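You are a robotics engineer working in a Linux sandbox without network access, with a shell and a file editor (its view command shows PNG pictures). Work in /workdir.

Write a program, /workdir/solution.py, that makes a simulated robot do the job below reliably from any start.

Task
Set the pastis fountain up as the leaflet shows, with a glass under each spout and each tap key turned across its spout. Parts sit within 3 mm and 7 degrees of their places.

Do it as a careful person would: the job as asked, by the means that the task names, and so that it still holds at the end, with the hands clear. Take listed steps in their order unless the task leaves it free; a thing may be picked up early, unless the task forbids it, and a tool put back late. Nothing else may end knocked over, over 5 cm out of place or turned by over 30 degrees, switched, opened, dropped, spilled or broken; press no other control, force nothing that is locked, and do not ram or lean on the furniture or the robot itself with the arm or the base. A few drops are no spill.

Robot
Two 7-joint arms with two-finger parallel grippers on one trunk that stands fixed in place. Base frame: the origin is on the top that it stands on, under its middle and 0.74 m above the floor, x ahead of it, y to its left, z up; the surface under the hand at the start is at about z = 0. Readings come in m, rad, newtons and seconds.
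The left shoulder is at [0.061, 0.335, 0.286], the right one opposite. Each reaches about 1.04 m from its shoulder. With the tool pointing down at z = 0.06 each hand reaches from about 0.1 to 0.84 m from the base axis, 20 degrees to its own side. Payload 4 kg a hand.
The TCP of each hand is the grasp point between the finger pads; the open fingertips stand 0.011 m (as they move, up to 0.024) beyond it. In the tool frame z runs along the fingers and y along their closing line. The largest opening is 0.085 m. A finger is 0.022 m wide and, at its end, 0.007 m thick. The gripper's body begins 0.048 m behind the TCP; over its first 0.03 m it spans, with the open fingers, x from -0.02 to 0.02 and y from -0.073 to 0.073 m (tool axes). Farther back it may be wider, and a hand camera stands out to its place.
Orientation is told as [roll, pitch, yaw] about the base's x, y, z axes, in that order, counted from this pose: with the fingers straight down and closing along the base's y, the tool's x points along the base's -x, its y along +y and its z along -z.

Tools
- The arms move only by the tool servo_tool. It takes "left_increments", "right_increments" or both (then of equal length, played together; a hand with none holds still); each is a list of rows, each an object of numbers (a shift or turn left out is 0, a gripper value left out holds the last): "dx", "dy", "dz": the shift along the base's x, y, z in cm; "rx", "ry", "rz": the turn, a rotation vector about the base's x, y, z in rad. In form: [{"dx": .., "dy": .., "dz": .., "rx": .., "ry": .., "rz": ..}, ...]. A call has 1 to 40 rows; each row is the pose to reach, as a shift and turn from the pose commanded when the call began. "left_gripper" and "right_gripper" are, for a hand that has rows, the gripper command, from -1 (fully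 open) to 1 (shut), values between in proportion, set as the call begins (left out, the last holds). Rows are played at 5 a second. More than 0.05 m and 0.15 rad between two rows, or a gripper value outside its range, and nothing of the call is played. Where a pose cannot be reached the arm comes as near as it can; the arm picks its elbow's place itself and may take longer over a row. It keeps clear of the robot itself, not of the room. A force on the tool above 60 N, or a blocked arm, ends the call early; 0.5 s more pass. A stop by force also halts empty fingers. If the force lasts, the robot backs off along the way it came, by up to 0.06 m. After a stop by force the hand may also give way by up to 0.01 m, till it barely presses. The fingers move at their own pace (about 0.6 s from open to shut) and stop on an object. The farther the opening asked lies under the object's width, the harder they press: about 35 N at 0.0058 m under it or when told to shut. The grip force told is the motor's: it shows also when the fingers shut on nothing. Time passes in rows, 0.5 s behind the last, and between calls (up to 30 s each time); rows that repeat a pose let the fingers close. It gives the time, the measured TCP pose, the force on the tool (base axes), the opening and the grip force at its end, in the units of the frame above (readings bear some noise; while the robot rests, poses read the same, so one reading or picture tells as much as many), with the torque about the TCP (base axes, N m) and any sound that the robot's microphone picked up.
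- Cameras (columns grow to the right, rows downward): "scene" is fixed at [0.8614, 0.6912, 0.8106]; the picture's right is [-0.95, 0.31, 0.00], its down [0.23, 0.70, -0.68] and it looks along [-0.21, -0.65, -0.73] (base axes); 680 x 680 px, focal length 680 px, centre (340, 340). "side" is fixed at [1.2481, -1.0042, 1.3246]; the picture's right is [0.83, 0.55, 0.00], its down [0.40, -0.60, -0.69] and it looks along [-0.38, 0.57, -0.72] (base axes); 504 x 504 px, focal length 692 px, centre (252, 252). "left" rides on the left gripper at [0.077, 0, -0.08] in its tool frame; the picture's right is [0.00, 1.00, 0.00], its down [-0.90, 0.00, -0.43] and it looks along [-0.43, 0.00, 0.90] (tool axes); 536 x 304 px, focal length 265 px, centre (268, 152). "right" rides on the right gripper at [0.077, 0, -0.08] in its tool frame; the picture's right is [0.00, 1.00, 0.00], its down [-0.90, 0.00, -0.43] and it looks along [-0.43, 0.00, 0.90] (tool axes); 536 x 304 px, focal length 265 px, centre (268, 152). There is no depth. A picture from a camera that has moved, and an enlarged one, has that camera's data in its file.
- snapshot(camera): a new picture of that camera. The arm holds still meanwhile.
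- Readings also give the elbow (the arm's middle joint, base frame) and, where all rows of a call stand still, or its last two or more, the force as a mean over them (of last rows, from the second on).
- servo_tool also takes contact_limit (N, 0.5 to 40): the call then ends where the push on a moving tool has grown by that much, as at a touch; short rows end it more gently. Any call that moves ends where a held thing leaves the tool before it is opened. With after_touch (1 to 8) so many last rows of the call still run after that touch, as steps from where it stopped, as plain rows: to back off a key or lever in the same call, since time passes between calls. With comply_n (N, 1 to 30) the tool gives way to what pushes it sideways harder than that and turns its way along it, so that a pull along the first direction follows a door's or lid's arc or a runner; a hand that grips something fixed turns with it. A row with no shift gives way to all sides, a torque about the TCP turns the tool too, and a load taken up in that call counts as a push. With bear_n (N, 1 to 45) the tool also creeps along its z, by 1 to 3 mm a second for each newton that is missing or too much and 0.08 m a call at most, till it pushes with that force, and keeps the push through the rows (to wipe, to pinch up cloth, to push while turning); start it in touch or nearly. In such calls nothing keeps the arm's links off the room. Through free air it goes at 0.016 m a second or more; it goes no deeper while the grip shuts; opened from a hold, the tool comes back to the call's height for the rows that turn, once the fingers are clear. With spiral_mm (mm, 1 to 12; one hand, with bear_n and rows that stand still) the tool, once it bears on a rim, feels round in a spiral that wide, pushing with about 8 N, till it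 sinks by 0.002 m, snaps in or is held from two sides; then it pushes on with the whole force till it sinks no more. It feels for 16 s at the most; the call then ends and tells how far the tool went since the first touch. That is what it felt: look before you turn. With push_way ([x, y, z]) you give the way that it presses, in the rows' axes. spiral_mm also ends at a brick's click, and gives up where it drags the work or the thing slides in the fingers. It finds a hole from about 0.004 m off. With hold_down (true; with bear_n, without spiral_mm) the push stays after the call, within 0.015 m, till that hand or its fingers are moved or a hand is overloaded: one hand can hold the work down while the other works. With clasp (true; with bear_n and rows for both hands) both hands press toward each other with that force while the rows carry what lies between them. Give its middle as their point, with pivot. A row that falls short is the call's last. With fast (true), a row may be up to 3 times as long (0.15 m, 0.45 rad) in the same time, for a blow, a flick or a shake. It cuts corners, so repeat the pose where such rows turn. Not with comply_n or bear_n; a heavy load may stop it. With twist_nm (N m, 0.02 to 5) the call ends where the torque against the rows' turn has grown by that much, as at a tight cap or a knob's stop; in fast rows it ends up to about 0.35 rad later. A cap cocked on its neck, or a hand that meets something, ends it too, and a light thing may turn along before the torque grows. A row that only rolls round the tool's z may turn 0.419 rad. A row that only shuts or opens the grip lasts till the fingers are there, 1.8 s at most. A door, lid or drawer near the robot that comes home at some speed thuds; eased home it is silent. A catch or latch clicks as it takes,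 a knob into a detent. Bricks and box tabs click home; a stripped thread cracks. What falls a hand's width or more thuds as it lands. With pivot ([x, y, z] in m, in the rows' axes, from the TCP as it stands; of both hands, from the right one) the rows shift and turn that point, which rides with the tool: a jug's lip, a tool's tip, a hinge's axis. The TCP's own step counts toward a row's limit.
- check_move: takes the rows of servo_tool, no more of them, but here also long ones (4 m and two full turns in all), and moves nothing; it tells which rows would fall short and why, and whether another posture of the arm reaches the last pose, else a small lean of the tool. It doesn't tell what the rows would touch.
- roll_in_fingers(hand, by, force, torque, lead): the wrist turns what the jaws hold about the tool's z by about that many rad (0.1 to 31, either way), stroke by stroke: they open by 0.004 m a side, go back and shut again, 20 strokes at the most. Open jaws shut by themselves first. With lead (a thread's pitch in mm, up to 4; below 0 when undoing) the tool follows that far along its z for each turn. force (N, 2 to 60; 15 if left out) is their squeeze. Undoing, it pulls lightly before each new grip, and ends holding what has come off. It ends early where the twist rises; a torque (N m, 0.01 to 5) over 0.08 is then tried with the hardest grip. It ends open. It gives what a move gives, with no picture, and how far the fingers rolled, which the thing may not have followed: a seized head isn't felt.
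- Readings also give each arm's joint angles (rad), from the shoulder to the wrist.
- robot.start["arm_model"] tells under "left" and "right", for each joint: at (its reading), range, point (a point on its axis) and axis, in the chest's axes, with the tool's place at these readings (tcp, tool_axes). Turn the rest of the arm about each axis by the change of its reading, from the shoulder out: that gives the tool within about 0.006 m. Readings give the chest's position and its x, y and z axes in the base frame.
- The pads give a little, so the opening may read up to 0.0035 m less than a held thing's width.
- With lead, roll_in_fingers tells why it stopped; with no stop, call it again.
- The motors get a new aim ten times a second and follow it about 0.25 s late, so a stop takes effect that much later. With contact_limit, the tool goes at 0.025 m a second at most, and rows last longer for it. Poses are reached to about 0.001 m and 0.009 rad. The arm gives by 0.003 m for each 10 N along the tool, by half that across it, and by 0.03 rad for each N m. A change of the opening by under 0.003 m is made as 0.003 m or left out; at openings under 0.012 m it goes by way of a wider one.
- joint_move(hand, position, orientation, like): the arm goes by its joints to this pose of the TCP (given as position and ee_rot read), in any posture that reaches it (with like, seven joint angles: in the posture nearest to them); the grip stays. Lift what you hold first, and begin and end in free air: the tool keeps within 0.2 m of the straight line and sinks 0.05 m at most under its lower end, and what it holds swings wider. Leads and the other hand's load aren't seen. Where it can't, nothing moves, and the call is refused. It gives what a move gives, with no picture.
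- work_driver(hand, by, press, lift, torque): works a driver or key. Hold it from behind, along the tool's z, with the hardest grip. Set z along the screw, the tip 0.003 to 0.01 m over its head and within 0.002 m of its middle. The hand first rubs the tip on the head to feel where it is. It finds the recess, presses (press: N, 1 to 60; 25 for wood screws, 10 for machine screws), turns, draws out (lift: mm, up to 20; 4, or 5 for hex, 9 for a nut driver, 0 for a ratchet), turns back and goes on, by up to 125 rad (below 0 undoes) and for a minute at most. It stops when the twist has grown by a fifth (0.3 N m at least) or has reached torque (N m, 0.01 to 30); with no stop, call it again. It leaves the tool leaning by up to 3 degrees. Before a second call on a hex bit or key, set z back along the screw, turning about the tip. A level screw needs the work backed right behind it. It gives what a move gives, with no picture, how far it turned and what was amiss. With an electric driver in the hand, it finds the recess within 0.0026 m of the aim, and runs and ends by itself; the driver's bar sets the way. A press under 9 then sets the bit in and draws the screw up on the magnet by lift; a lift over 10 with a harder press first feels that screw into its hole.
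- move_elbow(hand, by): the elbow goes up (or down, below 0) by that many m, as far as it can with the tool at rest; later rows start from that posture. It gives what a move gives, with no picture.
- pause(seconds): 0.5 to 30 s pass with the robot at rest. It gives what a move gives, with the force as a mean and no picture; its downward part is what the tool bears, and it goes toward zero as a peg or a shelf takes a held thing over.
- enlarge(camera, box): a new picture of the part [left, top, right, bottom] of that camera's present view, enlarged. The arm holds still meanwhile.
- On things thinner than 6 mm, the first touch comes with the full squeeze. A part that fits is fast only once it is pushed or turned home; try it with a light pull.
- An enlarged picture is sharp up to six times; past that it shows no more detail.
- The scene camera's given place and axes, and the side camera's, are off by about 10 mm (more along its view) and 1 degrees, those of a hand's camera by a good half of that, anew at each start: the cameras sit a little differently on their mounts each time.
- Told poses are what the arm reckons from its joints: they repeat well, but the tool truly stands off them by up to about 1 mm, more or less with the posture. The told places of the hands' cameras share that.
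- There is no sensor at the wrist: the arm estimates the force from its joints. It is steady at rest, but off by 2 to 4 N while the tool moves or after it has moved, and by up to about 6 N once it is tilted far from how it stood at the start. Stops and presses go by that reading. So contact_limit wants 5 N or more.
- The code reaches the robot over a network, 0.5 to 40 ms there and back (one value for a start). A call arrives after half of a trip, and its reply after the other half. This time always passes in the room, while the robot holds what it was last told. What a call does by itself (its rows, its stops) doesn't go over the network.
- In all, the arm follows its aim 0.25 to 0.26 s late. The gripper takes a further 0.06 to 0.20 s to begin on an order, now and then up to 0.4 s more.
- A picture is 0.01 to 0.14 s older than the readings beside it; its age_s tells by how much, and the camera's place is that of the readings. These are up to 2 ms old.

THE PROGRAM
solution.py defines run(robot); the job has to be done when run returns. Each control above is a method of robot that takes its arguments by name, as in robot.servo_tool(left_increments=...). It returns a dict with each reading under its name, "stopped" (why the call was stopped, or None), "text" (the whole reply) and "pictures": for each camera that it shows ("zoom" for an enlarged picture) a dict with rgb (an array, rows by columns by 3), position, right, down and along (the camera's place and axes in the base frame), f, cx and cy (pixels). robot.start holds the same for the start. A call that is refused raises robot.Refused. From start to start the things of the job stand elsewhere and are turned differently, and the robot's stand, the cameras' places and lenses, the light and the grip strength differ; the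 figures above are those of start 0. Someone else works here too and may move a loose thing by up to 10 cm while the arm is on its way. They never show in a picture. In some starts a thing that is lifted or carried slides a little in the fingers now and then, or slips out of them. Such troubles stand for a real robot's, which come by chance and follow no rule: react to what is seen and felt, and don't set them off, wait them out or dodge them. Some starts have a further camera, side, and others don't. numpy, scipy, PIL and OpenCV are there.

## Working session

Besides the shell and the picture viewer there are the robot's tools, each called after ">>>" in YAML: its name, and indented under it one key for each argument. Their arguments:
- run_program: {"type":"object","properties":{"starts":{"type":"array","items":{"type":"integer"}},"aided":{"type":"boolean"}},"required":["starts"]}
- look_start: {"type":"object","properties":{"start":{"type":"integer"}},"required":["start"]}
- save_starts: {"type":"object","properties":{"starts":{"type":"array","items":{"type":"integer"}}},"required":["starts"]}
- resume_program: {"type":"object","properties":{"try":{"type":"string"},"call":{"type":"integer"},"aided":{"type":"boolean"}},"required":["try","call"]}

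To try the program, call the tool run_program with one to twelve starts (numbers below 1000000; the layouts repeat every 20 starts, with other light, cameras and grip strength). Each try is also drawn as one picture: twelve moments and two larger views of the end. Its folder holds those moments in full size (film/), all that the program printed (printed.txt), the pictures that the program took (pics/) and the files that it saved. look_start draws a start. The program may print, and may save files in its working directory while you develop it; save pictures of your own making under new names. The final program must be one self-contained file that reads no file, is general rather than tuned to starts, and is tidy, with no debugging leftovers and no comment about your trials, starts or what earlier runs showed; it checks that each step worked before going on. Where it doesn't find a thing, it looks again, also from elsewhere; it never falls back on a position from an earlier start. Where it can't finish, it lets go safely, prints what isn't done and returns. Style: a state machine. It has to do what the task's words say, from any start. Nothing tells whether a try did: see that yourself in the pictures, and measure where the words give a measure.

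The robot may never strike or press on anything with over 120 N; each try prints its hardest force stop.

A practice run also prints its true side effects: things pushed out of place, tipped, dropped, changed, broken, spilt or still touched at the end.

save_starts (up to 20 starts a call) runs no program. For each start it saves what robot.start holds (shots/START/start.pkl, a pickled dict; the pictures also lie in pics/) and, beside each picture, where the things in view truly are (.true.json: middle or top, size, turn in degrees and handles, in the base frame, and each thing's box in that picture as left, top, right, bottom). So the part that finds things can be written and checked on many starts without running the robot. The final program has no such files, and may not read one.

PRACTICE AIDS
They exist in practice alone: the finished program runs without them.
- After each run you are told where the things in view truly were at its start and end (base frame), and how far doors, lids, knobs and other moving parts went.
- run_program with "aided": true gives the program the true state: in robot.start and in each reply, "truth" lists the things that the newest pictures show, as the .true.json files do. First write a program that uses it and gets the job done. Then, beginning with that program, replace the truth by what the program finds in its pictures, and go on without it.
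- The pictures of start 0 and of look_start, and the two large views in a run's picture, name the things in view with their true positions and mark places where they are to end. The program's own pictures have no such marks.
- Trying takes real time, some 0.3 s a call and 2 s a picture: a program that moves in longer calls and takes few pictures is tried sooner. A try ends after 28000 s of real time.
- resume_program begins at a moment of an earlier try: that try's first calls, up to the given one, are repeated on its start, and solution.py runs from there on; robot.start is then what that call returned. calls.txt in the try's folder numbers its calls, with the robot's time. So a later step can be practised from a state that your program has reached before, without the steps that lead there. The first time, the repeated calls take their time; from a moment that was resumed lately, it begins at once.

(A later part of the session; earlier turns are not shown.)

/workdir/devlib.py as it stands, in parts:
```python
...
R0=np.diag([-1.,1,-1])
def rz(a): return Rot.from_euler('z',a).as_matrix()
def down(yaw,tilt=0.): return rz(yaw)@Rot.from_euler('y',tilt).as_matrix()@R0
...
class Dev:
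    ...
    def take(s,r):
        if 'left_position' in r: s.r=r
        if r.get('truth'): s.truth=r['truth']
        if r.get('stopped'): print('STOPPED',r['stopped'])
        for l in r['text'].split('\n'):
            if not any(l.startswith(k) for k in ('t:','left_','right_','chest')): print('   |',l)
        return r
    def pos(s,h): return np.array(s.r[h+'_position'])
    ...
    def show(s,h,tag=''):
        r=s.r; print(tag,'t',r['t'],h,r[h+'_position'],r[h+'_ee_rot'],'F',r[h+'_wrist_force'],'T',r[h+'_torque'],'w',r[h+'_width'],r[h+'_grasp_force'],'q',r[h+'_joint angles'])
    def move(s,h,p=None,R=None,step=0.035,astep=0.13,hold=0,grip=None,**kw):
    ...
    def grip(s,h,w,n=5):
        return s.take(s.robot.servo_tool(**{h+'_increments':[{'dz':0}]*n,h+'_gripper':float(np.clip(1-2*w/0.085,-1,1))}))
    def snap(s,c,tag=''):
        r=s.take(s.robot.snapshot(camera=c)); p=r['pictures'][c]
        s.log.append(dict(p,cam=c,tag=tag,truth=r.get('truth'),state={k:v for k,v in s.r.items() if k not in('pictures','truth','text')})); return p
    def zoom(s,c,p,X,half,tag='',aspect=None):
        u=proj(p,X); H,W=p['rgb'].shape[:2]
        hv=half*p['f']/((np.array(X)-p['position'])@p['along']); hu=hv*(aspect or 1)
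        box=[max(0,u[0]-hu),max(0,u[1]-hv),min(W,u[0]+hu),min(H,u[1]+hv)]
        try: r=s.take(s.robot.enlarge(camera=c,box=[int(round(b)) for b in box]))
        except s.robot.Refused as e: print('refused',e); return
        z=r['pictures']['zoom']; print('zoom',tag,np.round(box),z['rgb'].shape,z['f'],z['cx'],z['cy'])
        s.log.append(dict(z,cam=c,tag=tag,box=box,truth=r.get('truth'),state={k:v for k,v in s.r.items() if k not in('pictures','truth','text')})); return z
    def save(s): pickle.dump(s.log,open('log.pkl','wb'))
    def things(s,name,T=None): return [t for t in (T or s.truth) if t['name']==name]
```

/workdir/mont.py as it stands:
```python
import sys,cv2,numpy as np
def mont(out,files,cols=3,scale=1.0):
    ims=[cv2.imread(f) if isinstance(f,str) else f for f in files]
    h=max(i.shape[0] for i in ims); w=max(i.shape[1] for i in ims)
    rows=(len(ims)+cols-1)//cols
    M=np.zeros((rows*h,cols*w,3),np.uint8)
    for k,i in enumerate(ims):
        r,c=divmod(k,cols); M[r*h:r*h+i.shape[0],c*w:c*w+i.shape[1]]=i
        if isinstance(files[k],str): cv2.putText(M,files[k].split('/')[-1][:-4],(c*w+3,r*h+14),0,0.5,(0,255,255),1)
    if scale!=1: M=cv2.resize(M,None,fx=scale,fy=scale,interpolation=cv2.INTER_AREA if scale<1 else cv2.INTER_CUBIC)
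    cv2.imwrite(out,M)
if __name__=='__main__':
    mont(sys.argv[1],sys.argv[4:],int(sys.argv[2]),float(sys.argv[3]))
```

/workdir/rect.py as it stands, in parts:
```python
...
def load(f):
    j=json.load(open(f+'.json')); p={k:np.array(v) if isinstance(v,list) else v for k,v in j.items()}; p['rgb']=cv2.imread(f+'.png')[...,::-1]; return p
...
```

View /workdir/tmp/a.png

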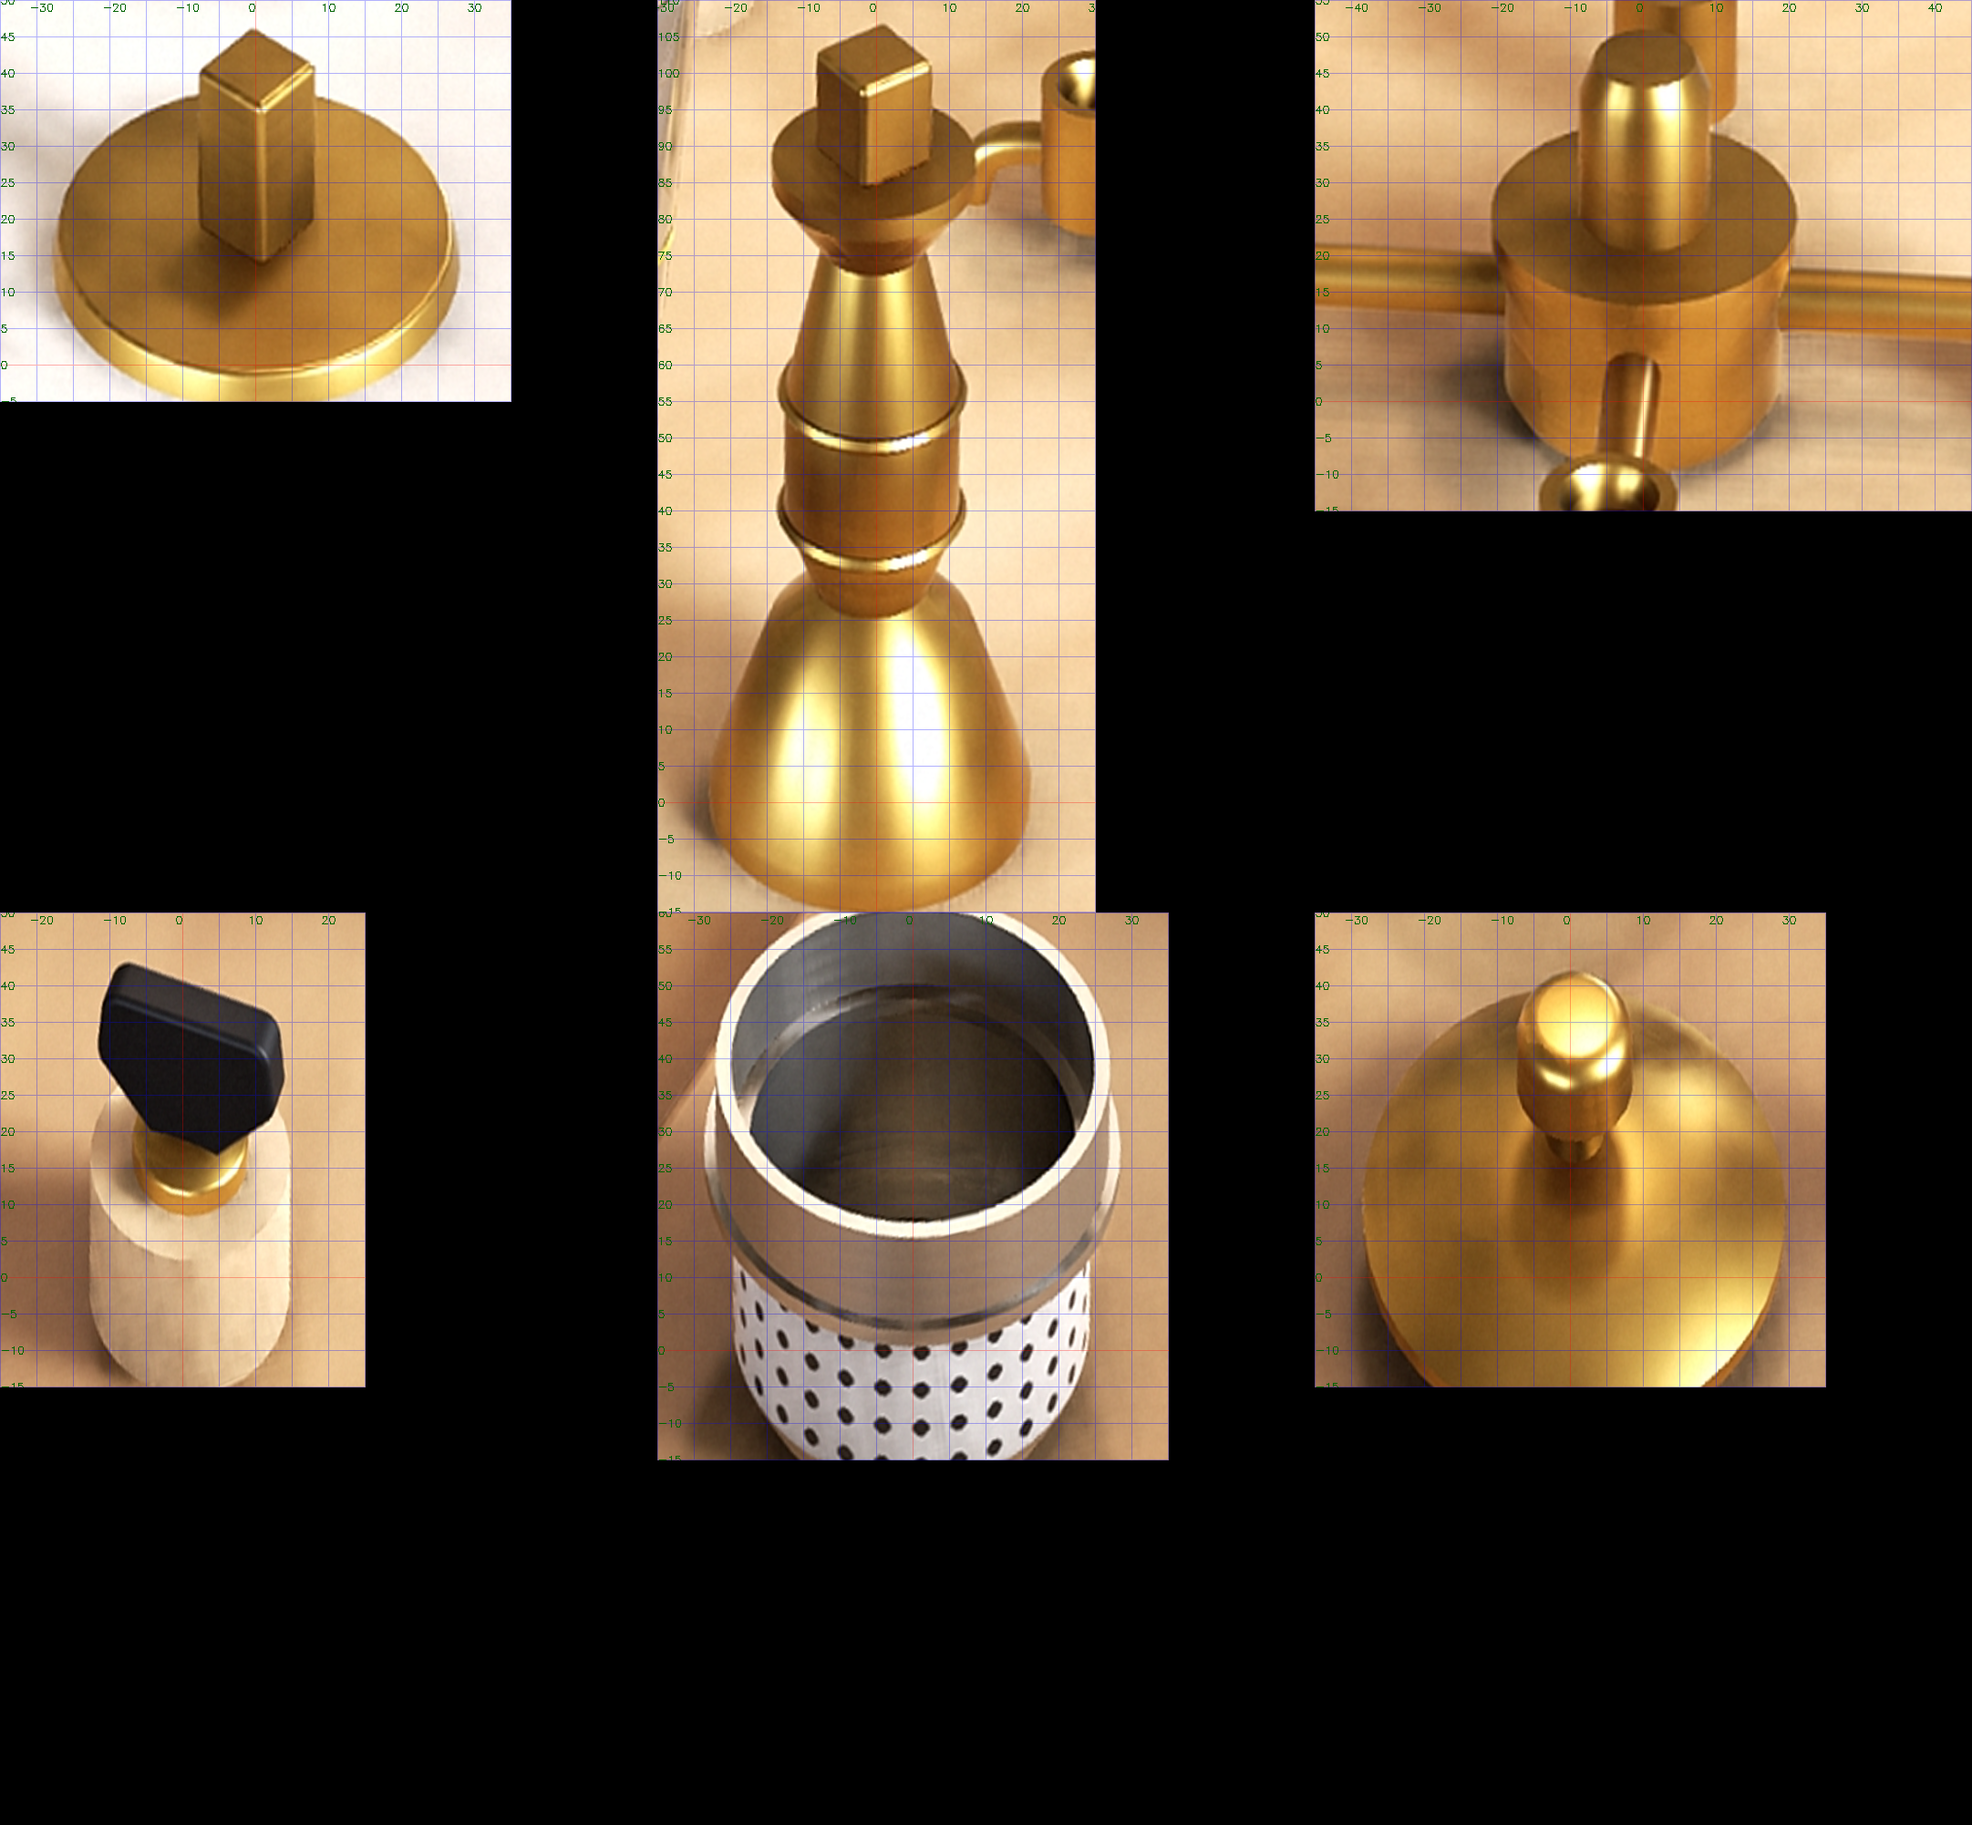

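View /workdir/tmp/b.png

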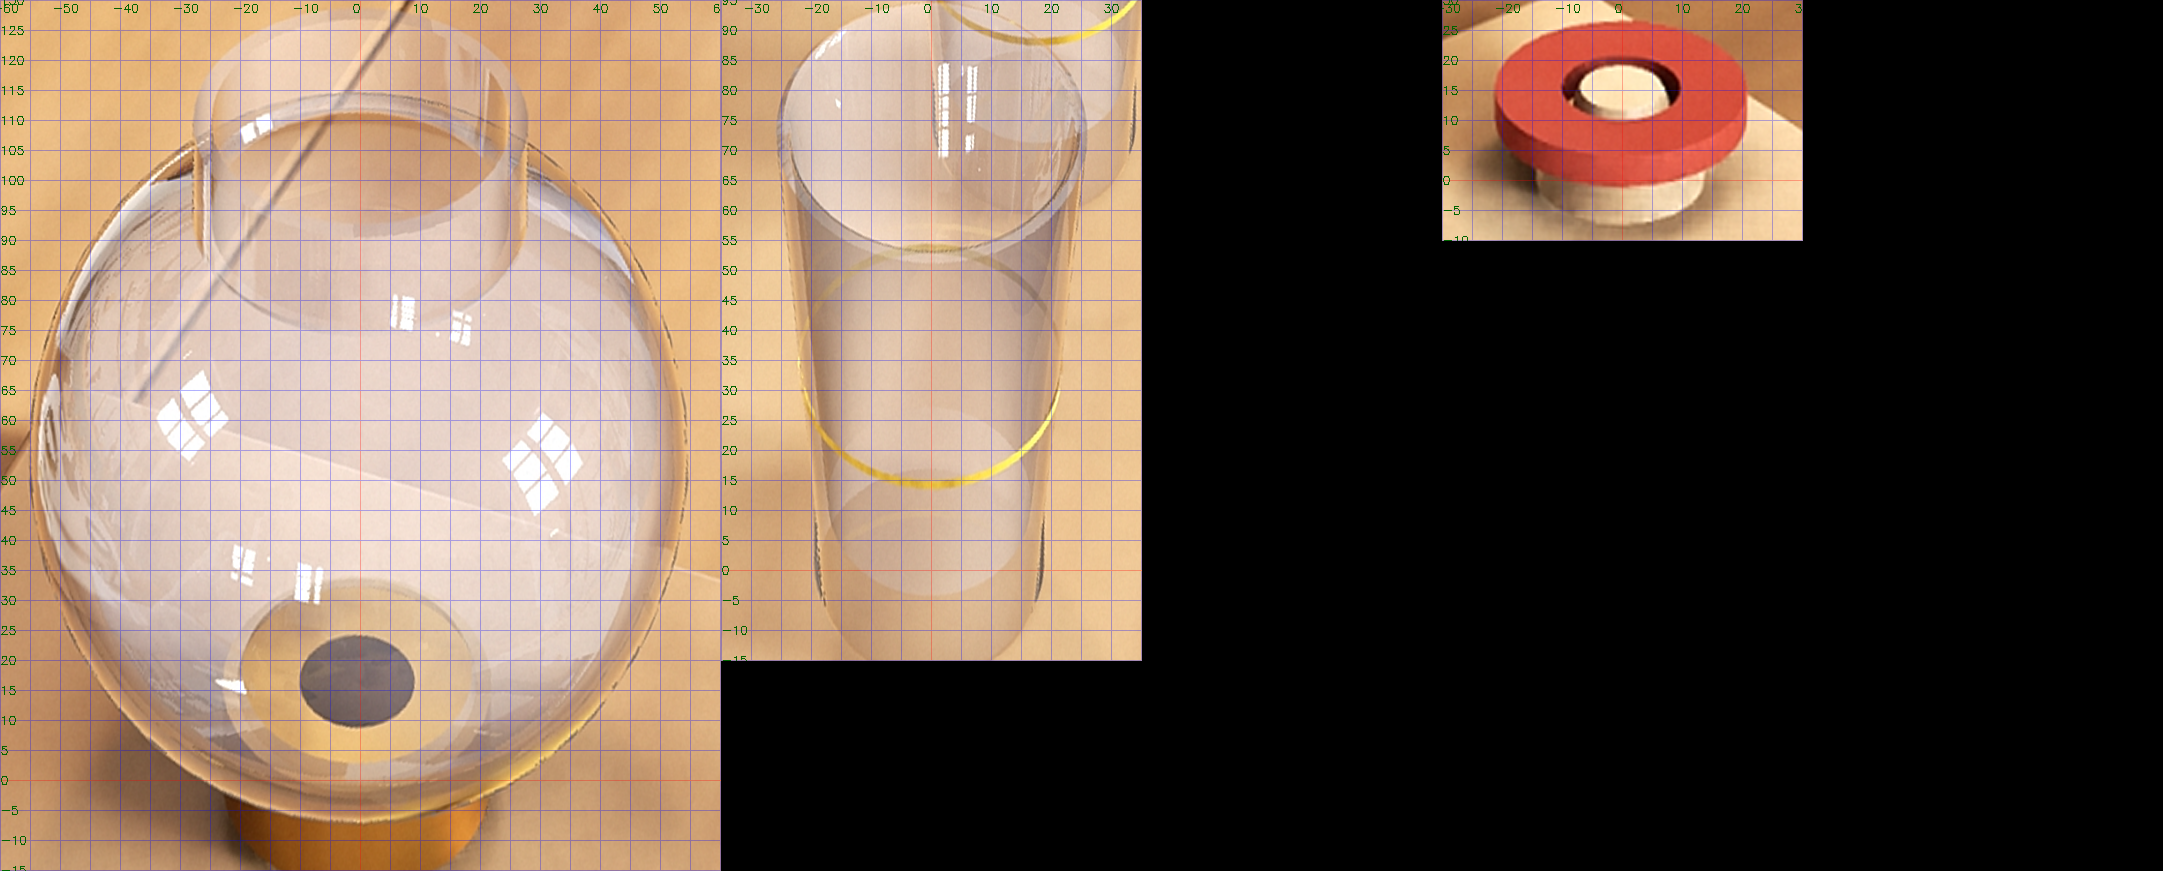

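```bash
cd /workdir; cat >> devlib.py <<'EOF'
def tipext(w):
    s=(w/2-0.005)/0.057
    return 0.024-0.013*(1-np.sqrt(1-s*s))/0.247
def rx(a): return Rot.from_euler('x',a).as_matrix()
def eul(R): return [float(v) for v in Rot.from_matrix(R@R0.T).as_euler('xyz')]
GR={'fountain stem':(0.0115,0.091,0.03),'pastis glass':(0.052,0.062,0.07),'tap crown':(0.041,0.013,0.06),'tap key':(0.008,0.023,0.03),
    'red seal':(0.042,0.0,0.06),'glass globe':(0.056,0.099,0.075),'ice strainer':(0.054,0.0315,0.072),'fountain lid':(0.016,0.024,0.035)}
EOF
cat > e2.py <<'EOF'
def run(robot):
    D=Dev(robot); T=D.truth
    foot=np.array(D.things('fountain foot',T)[0]['centre'])
    def look(h,X,dist,yaw,half,tag):
        R=down(yaw); along=R@np.array([-0.431,0,0.902])
        p=np.array(X)-along*dist-R@np.array([0.077,0,-0.08])
        D.move(h,p,R,hold=2); pic=D.snap(h,tag); D.zoom(h,pic,X,half,tag)
    D.move('left',[0.45,0.4,0.3],down(0))
    for h,sg in (('right',-1),('left',1)):
        for yaw in (0,1.5,3.0,1.5,0):
            look(h,foot,0.30,sg*yaw,0.115,'foot')
        D.move(h,[0.5,0.35*sg,0.3],down(0))
    for h,o,sg,names in (('right','left',1,['fountain stem','tap crown','tap key','red seal','pastis glass']),('left','right',-1,['glass globe','ice strainer','fountain lid'])):
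        X=np.array([0.62,0.04,0.25])
        Ro=rz(-sg*0.445)@rx(-sg*np.pi/2)@down(0)
        along=Ro@np.array([-0.431,0,0.902]); po=X-along*0.24-Ro@np.array([0.077,0,-0.08])
        D.move(o,[0.6,0.35*sg,0.35],down(0))
        D.move(o,po,Ro,hold=2); D.show(o,'looker')
        for n in names:
            t=[t for t in D.things(n,T) if t['centre'][1]*sg<0][0]
            w,tz,op=GR[n]; yaw=np.radians(t['yaw']-90)
            if n=='tap key': yaw-=np.pi/2
            if n=='pastis glass': yaw-=np.pi/2
            g=np.array([*t['centre'][:2],t['foot_top_z'][0]+tz+tipext(w)])
            D.move(h,[g[0],g[1],0.25],down(yaw),grip=1-2*op/0.085)
            D.move(h,g+[0,0,0.03],down(yaw),hold=2); D.move(h,g,down(yaw),step=0.01,hold=2); D.show(h,n+' at')
            D.grip(h,w-0.003 if n!='red seal' else w-0.002); D.show(h,n+' gripped')
            D.move(h,g+[0,0,0.03],step=0.01); D.move(h,[g[0],g[1],0.25],hold=3); D.show(h,n+' lifted')
            pic=D.snap(h,n+' held'); bot=D.pos(h)-[0,0,tz+tipext(w)]; H=t['size'][2]
            D.zoom(h,pic,bot+[0,0,H/2],max(0.03,0.5*H),n+' held')
            D.move(h,X+[0,0,tz+tipext(w)-H/2],down(yaw),hold=3); D.show(h,n+' shown')
            print([ (q['centre'],q['yaw'],q['tilt']) for q in D.things(n)])
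            pic=D.snap(o,n+' side'); D.zoom(o,pic,X,max(0.025,t['size'][0]*0.55 if n!='tap crown' else 0.07),n+' side')
            if H>0.07:
                for dz in (-0.3,0.3): D.zoom(o,pic,X+[0,0,dz*H],0.035,n+' side')
            if n=='tap crown':
                D.move(h,None,down(yaw-np.pi/4),hold=3); pic=D.snap(o,n+' side')
                for dx in (0,0.06): D.zoom(o,pic,X+[dx,0,0],0.028,n+' side')
                D.move(h,None,down(yaw))
            if n=='tap key':
                D.move(h,None,down(yaw+np.pi/2),hold=3); pic=D.snap(o,n+' side'); D.zoom(o,pic,X,0.025,n+' side')
                D.move(h,None,down(yaw))
            if n in('fountain stem','tap crown','glass globe','fountain lid'):
                Rt=rx(sg*1.05)@down(yaw)
                D.move(h,X-Rt[:,2]*(tz+tipext(w)),Rt,hold=3,astep=0.08); D.show(h,n+' tilted')
                pic=D.snap(o,n+' below'); D.zoom(o,pic,X,0.028,n+' below')
                D.move(h,X+[0,0,tz+tipext(w)-H/2],down(yaw),astep=0.08)
            D.move(h,[g[0],g[1],0.25],down(yaw)); D.move(h,g+[0,0,0.03],down(yaw),hold=2)
            D.move(h,g,down(yaw),step=0.01,contact_limit=8); D.show(h,n+' back'); D.grip(h,op); D.move(h,[g[0],g[1],0.25])
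        D.move(h,[0.5,-0.35*sg,0.3],down(0)); D.move(o,[0.6,0.35*sg,0.35],down(0))
    D.save()
EOF
sed -i "s/if not any(l.startswith(k) for k in ('t:','left_','right_','chest')): print/if not any(l.startswith(k) for k in ('t:','left_','right_','chest','taken')) and 'joints allow' not in l and 'times; it' not in l: print/; s/; print('zoom',tag.*$//" devlib.py; cat devlib.py e2.py > solution.py
```

```text
(no output)
```

>>> run_program:
  starts: [0]
  aided: true

```text
start 0: the program ran to its end; ended at 293 s after 200 calls; force stops 0; side effects: none; picture: runs/004_start0/film.png
truly, at the start (base frame, m): fountain foot middle [0.583, 0.046, 0.021], turned 81.0 degrees; fountain stem middle [0.698, -0.144, 0.063], turned 90.0 degrees; pastis glass middle [0.507, 0.435, 0.049], turned 86.0 degrees; pastis glass middle [0.698, -0.322, 0.049], turned 90.0 degrees; pastis glass middle [0.698, -0.232, 0.049], turned 90.0 degrees; pastis glass middle [0.596, 0.429, 0.049], turned 86.0 degrees; tap crown middle [0.555, -0.182, 0.035], turned 90.0 degrees; tap key middle [0.716, 0.425, 0.033], turned 86.0 degrees; tap key middle [0.615, -0.317, 0.033], turned 90.0 degrees; tap key middle [0.555, -0.317, 0.033], turned 90.0 degrees; tap key middle [0.682, 0.367, 0.033], turned 86.0 degrees; red seal middle [0.485, -0.307, 0.025], turned 90.0 degrees; glass globe middle [0.522, 0.299, 0.067], turned 86.0 degrees; ice strainer middle [0.631, 0.256, 0.033], turned 86.0 degrees; fountain lid middle [0.712, 0.294, 0.03], turned 86.0 degrees; fountain leaflet middle [0.302, -0.111, 0.133], turned 91.0 degrees
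truly, at the end (base frame, m): fountain foot middle [0.583, 0.046, 0.021], turned 81.0 degrees; fountain stem middle [0.698, -0.146, 0.063], turned 90.0 degrees; pastis glass middle [0.507, 0.435, 0.049], turned 86.0 degrees; pastis glass middle [0.699, -0.322, 0.049], turned 90.0 degrees; pastis glass middle [0.698, -0.232, 0.049], turned 90.0 degrees; pastis glass middle [0.596, 0.429, 0.049], turned 86.0 degrees; tap crown middle [0.554, -0.183, 0.035], turned 90.0 degrees; tap key middle [0.716, 0.425, 0.033], turned 86.0 degrees; tap key middle [0.615, -0.316, 0.033], turned 90.0 degrees; tap key middle [0.555, -0.317, 0.033], turned 90.0 degrees; tap key middle [0.682, 0.367, 0.033], turned 86.0 degrees; red seal middle [0.485, -0.308, 0.025], turned 90.0 degrees; glass globe middle [0.522, 0.299, 0.067], turned 86.0 degrees; ice strainer middle [0.631, 0.257, 0.033], turned 86.0 degrees; fountain lid middle [0.711, 0.295, 0.03], turned 86.0 degrees; dark fountain parts board middle [0.605, 0.338, 0.015], turned 86.0 degrees
be tilted t 224.2 left [0.6196, 0.1432, 0.3091] [-1.045, -0.061, -0.031] F [1.2, 0.0, -5.7] T [0.26, -0.09, -0.03] w 0.0573 20.8 q [-0.639, 1.429, -1.892, 1.26, 0.717, 1.239, 2.55]
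glass globe back t 233.3 left [0.5218, 0.2988, 0.1305] [0.002, -0.002, -0.065] F [1.1, -0.8, -3.0] T [0.5, -0.04, 0.01] w 0.0573 20.1 q [-0.637, 1.101, -1.459, 1.689, 1.115, 1.419, 2.217]
ice strainer at t 241.5 left [0.6313, 0.2559, 0.0636] [-0.002, 0.002, -0.073] F [1.3, -1.3, -0.6] T [0.52, 0.2, 0.07] w 0.0716 0.1 q [-0.389, 1.278, -1.325, 1.299, 1.216, 1.424, 2.368]
ice strainer gripped t 243.4 left [0.6311, 0.2558, 0.0636] [-0.003, -0.007, -0.073] F [1.3, -0.1, -1.4] T [0.23, 0.18, -0.08] w 0.0573 33.6 q [-0.394, 1.276, -1.326, 1.311, 1.222, 1.414, 2.361]
ice strainer lifted t 246.6 left [0.6313, 0.2559, 0.2502] [-0.002, -0.004, -0.073] F [0.4, -0.2, -2.3] T [0.28, -0.03, -0.04] w 0.0573 34.2 q [-0.337, 1.049, -1.452, 1.03, 1.063, 1.737, 2.508]
ice strainer shown t 249.2 left [0.6196, 0.0398, 0.281] [0.0, 0.0, -0.07] F [0.1, -1.0, -2.4] T [0.4, -0.07, -0.1] w 0.0573 33.9 q [0.215, 1.065, -1.342, 0.6, 1.098, 1.862, 2.386]
[([0.619, 0.04, 0.25], 86.0, 0)]
ice strainer back t 254.9 left [0.6308, 0.2564, 0.064] [0.002, 0.0, -0.07] F [1.1, -0.2, -2.5] T [0.41, 0.1, 0.04] w 0.0573 34.1 q [-0.391, 1.276, -1.323, 1.304, 1.218, 1.421, 2.361]
fountain lid at t 263.2 left [0.712, 0.2939, 0.0602] [0.004, -0.002, -0.072] F [2.3, -1.9, -1.0] T [0.67, 0.19, -0.01] w 0.0357 0.0 q [-0.305, 1.349, -1.306, 0.911, 1.236, 1.504, 2.649]
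fountain lid gripped t 265.0 left [0.712, 0.2938, 0.0605] [0.0, -0.002, -0.071] F [0.9, -1.3, 0.0] T [0.41, 0.14, -0.05] w 0.0161 20.7 q [-0.305, 1.347, -1.306, 0.909, 1.234, 1.504, 2.651]
fountain lid lifted t 268.2 left [0.7118, 0.2941, 0.2492] [0.0, -0.003, -0.071] F [1.3, -0.3, -1.6] T [0.24, 0.14, -0.24] w 0.0161 20.1 q [-0.176, 1.136, -1.368, 0.539, 1.173, 1.838, 2.84]
fountain lid shown t 271.0 left [0.62, 0.0401, 0.2809] [-0.004, -0.003, -0.07] F [1.3, -0.8, -2.3] T [0.44, 0.26, -0.02] w 0.0161 20.4 q [0.209, 1.066, -1.353, 0.607, 1.103, 1.859, 2.381]
[([0.62, 0.04, 0.25], 86.0, 0)]
fountain lid tilted t 275.0 left [0.6205, 0.0817, 0.2734] [-1.049, -0.056, -0.035] F [1.2, -0.1, -3.4] T [0.16, -0.15, 0.11] w 0.0161 20.7 q [-0.55, 1.492, -1.871, 1.319, 0.815, 1.126, 2.482]
fountain lid back t 284.2 left [0.7117, 0.2946, 0.0602] [-0.005, 0.0, -0.068] F [-0.2, 0.6, -0.6] T [0.13, -0.15, 0.15] w 0.0161 19.9 q [-0.311, 1.349, -1.309, 0.908, 1.23, 1.503, 2.651]
```

```bash
cd /workdir; cut -c1-170 runs/004_start0/printed.txt | sed 's/ q \[.*//'; python3 -c "
import pickle,cv2
from mont import mont
L=pickle.load(open('runs/004_start0/log.pkl','rb'))
for i,l in enumerate(L): print(i,l['tag'],'box' in l,end='; ')
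z=[l for l in L if 'box' in l]
mont('tmp/a.png',[l['rgb'][...,::-1] for l in z if 'side' in l['tag'] or 'below' in l['tag']],4,0.95)
mont('tmp/b.png',[l['rgb'][...,::-1] for l in L if 'held' in l['tag']],4,0.95)
"
```

```text
   | left hand out of reach, approached as far as the arm can: row 13 (row 13: joint 6, 7 at its end (1 is at the shoulder); short by 0.014 m and 0.105 rad)
looker t 46.1 left [0.6505, 0.1857, 0.2564] [-1.463, 0.016, -0.415] F [1.2, -0.6, -2.8] T [0.0, -0.04, 0.24] w 0.0853 0.0
fountain stem at t 51.7 right [0.6984, -0.1445, 0.1267] [-0.003, -0.003, -0.003] F [-0.5, 0.6, 1.3] T [-0.04, -0.03, 0.06] w 0.0301 0.3
fountain stem gripped t 53.6 right [0.6984, -0.1442, 0.1266] [-0.002, 0.002, -0.003] F [-0.7, 0.8, 0.3] T [0.02, 0.03, 0.04] w 0.0121 20.7
fountain stem lifted t 56.6 right [0.6978, -0.1445, 0.2492] [-0.002, 0.0, -0.003] F [-2.5, 0.2, -3.3] T [0.01, -0.29, 0.07] w 0.0121 20.8
   | right hand out of reach, approached as far as the arm can: row 6 (row 6: joint 4 at its end (1 is at the shoulder); short by 0.025 m and 0.0 rad)
fountain stem shown t 58.5 right [0.639, -0.0078, 0.2963] [0.0, -0.003, 0.0] F [-0.4, 0.0, -1.6] T [0.06, 0.02, 0.21] w 0.0121 20.4
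[([0.639, -0.008, 0.233], 90.0, 0)]
fountain stem tilted t 62.8 right [0.6203, -0.0609, 0.3069] [1.046, 0.0, -0.002] F [-1.6, 2.5, -1.3] T [-0.28, 0.04, -0.07] w 0.0121 20.8
   | right hand out of reach, approached as far as the arm can: row 14 (row 14: joint 4 at its end (1 is at the shoulder); short by 0.007 m and 0.07 rad)
fountain stem back t 71.9 right [0.6982, -0.1437, 0.1271] [-0.002, -0.004, 0.0] F [-1.4, -0.3, -0.9] T [0.22, -0.18, 0.23] w 0.0121 20.8
tap crown at t 80.5 right [0.5553, -0.1828, 0.0473] [0.0, 0.002, 0.0] F [-1.9, 0.4, 3.7] T [0.05, -0.33, 0.17] w 0.0608 0.1
tap crown gripped t 82.5 right [0.5554, -0.1826, 0.0474] [0.0, 0.002, 0.0] F [-1.7, 0.4, 3.5] T [0.04, -0.34, 0.18] w 0.0415 20.1
tap crown lifted t 85.7 right [0.5547, -0.1824, 0.2496] [0.0, 0.002, 0.002] F [-1.6, 0.7, -3.6] T [-0.02, -0.13, 0.17] w 0.0415 20.6
tap crown shown t 88.4 right [0.6209, 0.0398, 0.2619] [0.0, 0.0, -0.004] F [-3.2, -0.4, -2.2] T [0.2, -0.36, 0.16] w 0.0415 20.5
[([0.621, 0.04, 0.25], 90.0, 0)]
tap crown tilted t 97.1 right [0.6195, 0.009, 0.268] [1.055, -0.002, 0.0] F [-2.5, 2.0, -2.9] T [0.06, -0.1, -0.3] w 0.0415 20.4
tap crown back t 106.3 right [0.5544, -0.1824, 0.0473] [0.002, -0.005, -0.003] F [-1.9, 0.9, 2.3] T [-0.03, -0.16, 0.22] w 0.0415 20.1
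tap key at t 116.9 right [0.615, -0.3172, 0.0608] [-0.005, 0.002, -1.566] F [-2.2, 0.6, 1.8] T [-0.05, -0.27, 0.21] w 0.0301 0.1
tap key gripped t 118.8 right [0.6151, -0.3172, 0.0609] [-0.005, 0.002, -1.566] F [-2.2, 0.6, 2.0] T [-0.05, -0.28, 0.21] w 0.0059 5.6
tap key lifted t 122.3 right [0.6149, -0.3173, 0.2504] [-0.005, 0.002, -1.566] F [-0.8, 2.2, -0.2] T [-0.3, -0.09, 0.27] w 0.0059 5.3
tap key shown t 125.9 right [0.6194, 0.0394, 0.2785] [0.007, -0.005, -1.574] F [-1.1, 0.0, -0.3] T [0.06, -0.15, 0.03] w 0.0059 5.7
[([0.716, 0.425, 0.033], 86.0, 0), ([0.62, 0.039, 0.25], 90.0, 1), ([0.555, -0.317, 0.033], 90.0, 0), ([0.682, 0.367, 0.033], 86.0, 0)]
tap key back t 141.4 right [0.6155, -0.3166, 0.0608] [0.002, -0.002, -1.576] F [-0.9, 1.3, 2.5] T [-0.03, -0.05, 0.27] w 0.0059 4.7
red seal at t 151.7 right [0.4851, -0.3067, 0.0437] [0.0, 0.004, 0.0] F [-1.2, 0.9, 1.9] T [0.01, -0.17, 0.29] w 0.0601 0.1
red seal gripped t 153.7 right [0.4851, -0.3065, 0.0437] [-0.002, -0.002, 0.0] F [-0.9, 1.0, 2.0] T [-0.04, -0.22, 0.27] w 0.0418 5.6
red seal lifted t 157.3 right [0.4848, -0.3076, 0.25] [0.0, 0.0, 0.0] F [-1.2, 1.6, -0.6] T [-0.12, -0.06, 0.04] w 0.0418 5.2
red seal shown t 161.0 right [0.6204, 0.04, 0.2692] [-0.002, 0.0, 0.0] F [-0.7, -0.1, -0.2] T [0.12, -0.19, 0.2] w 0.0418 5.8
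[([0.62, 0.04, 0.25], 90.0, 0)]
red seal back t 167.9 right [0.4849, -0.3075, 0.0438] [-0.002, 0.002, 0.0] F [-1.5, 0.1, 1.4] T [0.04, -0.12, 0.24] w 0.0418 5.7
pastis glass at t 177.9 right [0.6982, -0.3218, 0.0943] [-0.005, 0.002, -1.569] F [-2.4, 0.1, 2.0] T [0.14, -0.31, 0.23] w 0.0704 0.1
pastis glass gripped t 180.0 right [0.6983, -0.3218, 0.0945] [-0.005, 0.002, -1.569] F [-2.5, 0.0, 2.2] T [0.15, -0.3, 0.21] w 0.0515 20.4
pastis glass lifted t 183.1 right [0.6979, -0.3216, 0.2505] [-0.005, 0.002, -1.569] F [-1.5, -0.2, -1.9] T [0.15, -0.23, 0.07] w 0.0515 20.2
   | right hand out of reach, approached as far as the arm can: row 11 (row 11: joint 4 at its end (1 is at the shoulder); short by 0.012 m and 0.0 rad)
pastis glass shown t 186.0 right [0.6206, 0.0281, 0.2927] [0.004, 0.005, -1.571] F [-0.7, -1.5, -0.1] T [0.29, -0.18, 0.26] w 0.0515 20.2
[([0.507, 0.435, 0.049], 86.0, 0), ([0.621, 0.028, 0.248], 90.0, 0), ([0.698, -0.232, 0.049], 90.0, 0), ([0.596, 0.429, 0.049], 86.0, 0)]
pastis glass back t 192.7 right [0.6989, -0.3218, 0.0947] [0.0, -0.002, -1.571] F [-0.7, 0.0, 1.3] T [0.06, -0.09, 0.22] w 0.0515 20.4
looker t 207.6 right [0.6545, -0.0943, 0.2503] [1.571, -0.002, 0.44] F [-1.9, 0.0, -0.9] T [0.26, 0.06, -0.41] w 0.0707 0.2
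glass globe at t 212.2 left [0.5224, 0.299, 0.1305] [0.002, 0.002, -0.072] F [1.9, 0.7, -0.6] T [0.29, 0.32, -0.06] w 0.0753 0.1
glass globe gripped t 214.1 left [0.5222, 0.299, 0.1304] [0.003, 0.002, -0.063] F [1.9, 0.5, -0.2] T [0.25, 0.1, -0.08] w 0.0573 20.4
glass globe lifted t 217.1 left [0.5218, 0.2986, 0.2501] [0.003, 0.002, -0.063] F [1.6, -0.5, -3.9] T [0.36, 0.33, -0.16] w 0.0573 20.7
glass globe shown t 220.1 left [0.6204, 0.0401, 0.3137] [0.0, -0.002, -0.073] F [2.0, -0.6, -4.5] T [0.4, 0.29, -0.07] w 0.0573 21.0
[([0.62, 0.04, 0.251], 85.0, 0)]
glass globe tilted t 224.2 left [0.6196, 0.1432, 0.3091] [-1.045, -0.061, -0.031] F [1.2, 0.0, -5.7] T [0.26, -0.09, -0.03] w 0.0573 20.8
glass globe back t 233.3 left [0.5218, 0.2988, 0.1305] [0.002, -0.002, -0.065] F [1.1, -0.8, -3.0] T [0.5, -0.04, 0.01] w 0.0573 20.1
ice strainer at t 241.5 left [0.6313, 0.2559, 0.0636] [-0.002, 0.002, -0.073] F [1.3, -1.3, -0.6] T [0.52, 0.2, 0.07] w 0.0716 0.1
ice strainer gripped t 243.4 left [0.6311, 0.2558, 0.0636] [-0.003, -0.007, -0.073] F [1.3, -0.1, -1.4] T [0.23, 0.18, -0.08] w 0.0573 33.6
ice strainer lifted t 246.6 left [0.6313, 0.2559, 0.2502] [-0.002, -0.004, -0.073] F [0.4, -0.2, -2.3] T [0.28, -0.03, -0.04] w 0.0573 34.2
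ice strainer shown t 249.2 left [0.6196, 0.0398, 0.281] [0.0, 0.0, -0.07] F [0.1, -1.0, -2.4] T [0.4, -0.07, -0.1] w 0.0573 33.9
[([0.619, 0.04, 0.25], 86.0, 0)]
ice strainer back t 254.9 left [0.6308, 0.2564, 0.064] [0.002, 0.0, -0.07] F [1.1, -0.2, -2.5] T [0.41, 0.1, 0.04] w 0.0573 34.1
fountain lid at t 263.2 left [0.712, 0.2939, 0.0602] [0.004, -0.002, -0.072] F [2.3, -1.9, -1.0] T [0.67, 0.19, -0.01] w 0.0357 0.0
fountain lid gripped t 265.0 left [0.712, 0.2938, 0.0605] [0.0, -0.002, -0.071] F [0.9, -1.3, 0.0] T [0.41, 0.14, -0.05] w 0.0161 20.7
fountain lid lifted t 268.2 left [0.7118, 0.2941, 0.2492] [0.0, -0.003, -0.071] F [1.3, -0.3, -1.6] T [0.24, 0.14, -0.24] w 0.0161 20.1
fountain lid shown t 271.0 left [0.62, 0.0401, 0.2809] [-0.004, -0.003, -0.07] F [1.3, -0.8, -2.3] T [0.44, 0.26, -0.02] w 0.0161 20.4
[([0.62, 0.04, 0.25], 86.0, 0)]
fountain lid tilted t 275.0 left [0.6205, 0.0817, 0.2734] [-1.049, -0.056, -0.035] F [1.2, -0.1, -3.4] T [0.16, -0.15, 0.11] w 0.0161 20.7
fountain lid back t 284.2 left [0.7117, 0.2946, 0.0602] [-0.005, 0.0, -0.068] F [-0.2, 0.6, -0.6] T [0.13, -0.15, 0.15] w 0.0161 19.9
0 foot False; 1 foot True; 2 foot False; 3 foot True; 4 foot False; 5 foot True; 6 foot False; 7 foot True; 8 foot False; 9 foot True; 10 foot False; 11 foot True; 12 foot False; 13 foot True; 14 foot False; 15 foot True; 16 foot False; 17 foot True; 18 foot False; 19 foot True; 20 fountain stem held False; 21 fountain stem held True; 22 fountain stem side False; 23 fountain stem side True; 24 fountain stem side True; 25 fountain stem side True; 26 fountain stem below False; 27 fountain stem below True; 28 tap crown held False; 29 tap crown held True; 30 tap crown side False; 31 tap crown side True; 32 tap crown side False; 33 tap crown side True; 34 tap crown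 side True; 35 tap crown below False; 36 tap crown below True; 37 tap key held False; 38 tap key held True; 39 tap key side False; 40 tap key side True; 41 tap key side False; 42 tap key side True; 43 red seal held False; 44 red seal held True; 45 red seal side False; 46 red seal side True; 47 pastis glass held False; 48 pastis glass held True; 49 pastis glass side False; 50 pastis glass side True; 51 pastis glass side True; 52 pastis glass side True; 53 glass globe held False; 54 glass globe held True; 55 glass globe side False; 56 glass globe side True; 57 glass globe side True; 58 glass globe side True; 59 glass globe below False; 60 glass globe below True; 61 ice strainer held False; 62 ice strainer held True; 63 ice strainer side False; 64 ice strainer side True; 65 fountain lid held False; 66 fountain lid held True; 67 fountain lid side False; 68 fountain lid side True; 69 fountain lid below False; 70 fountain lid below True; 
```

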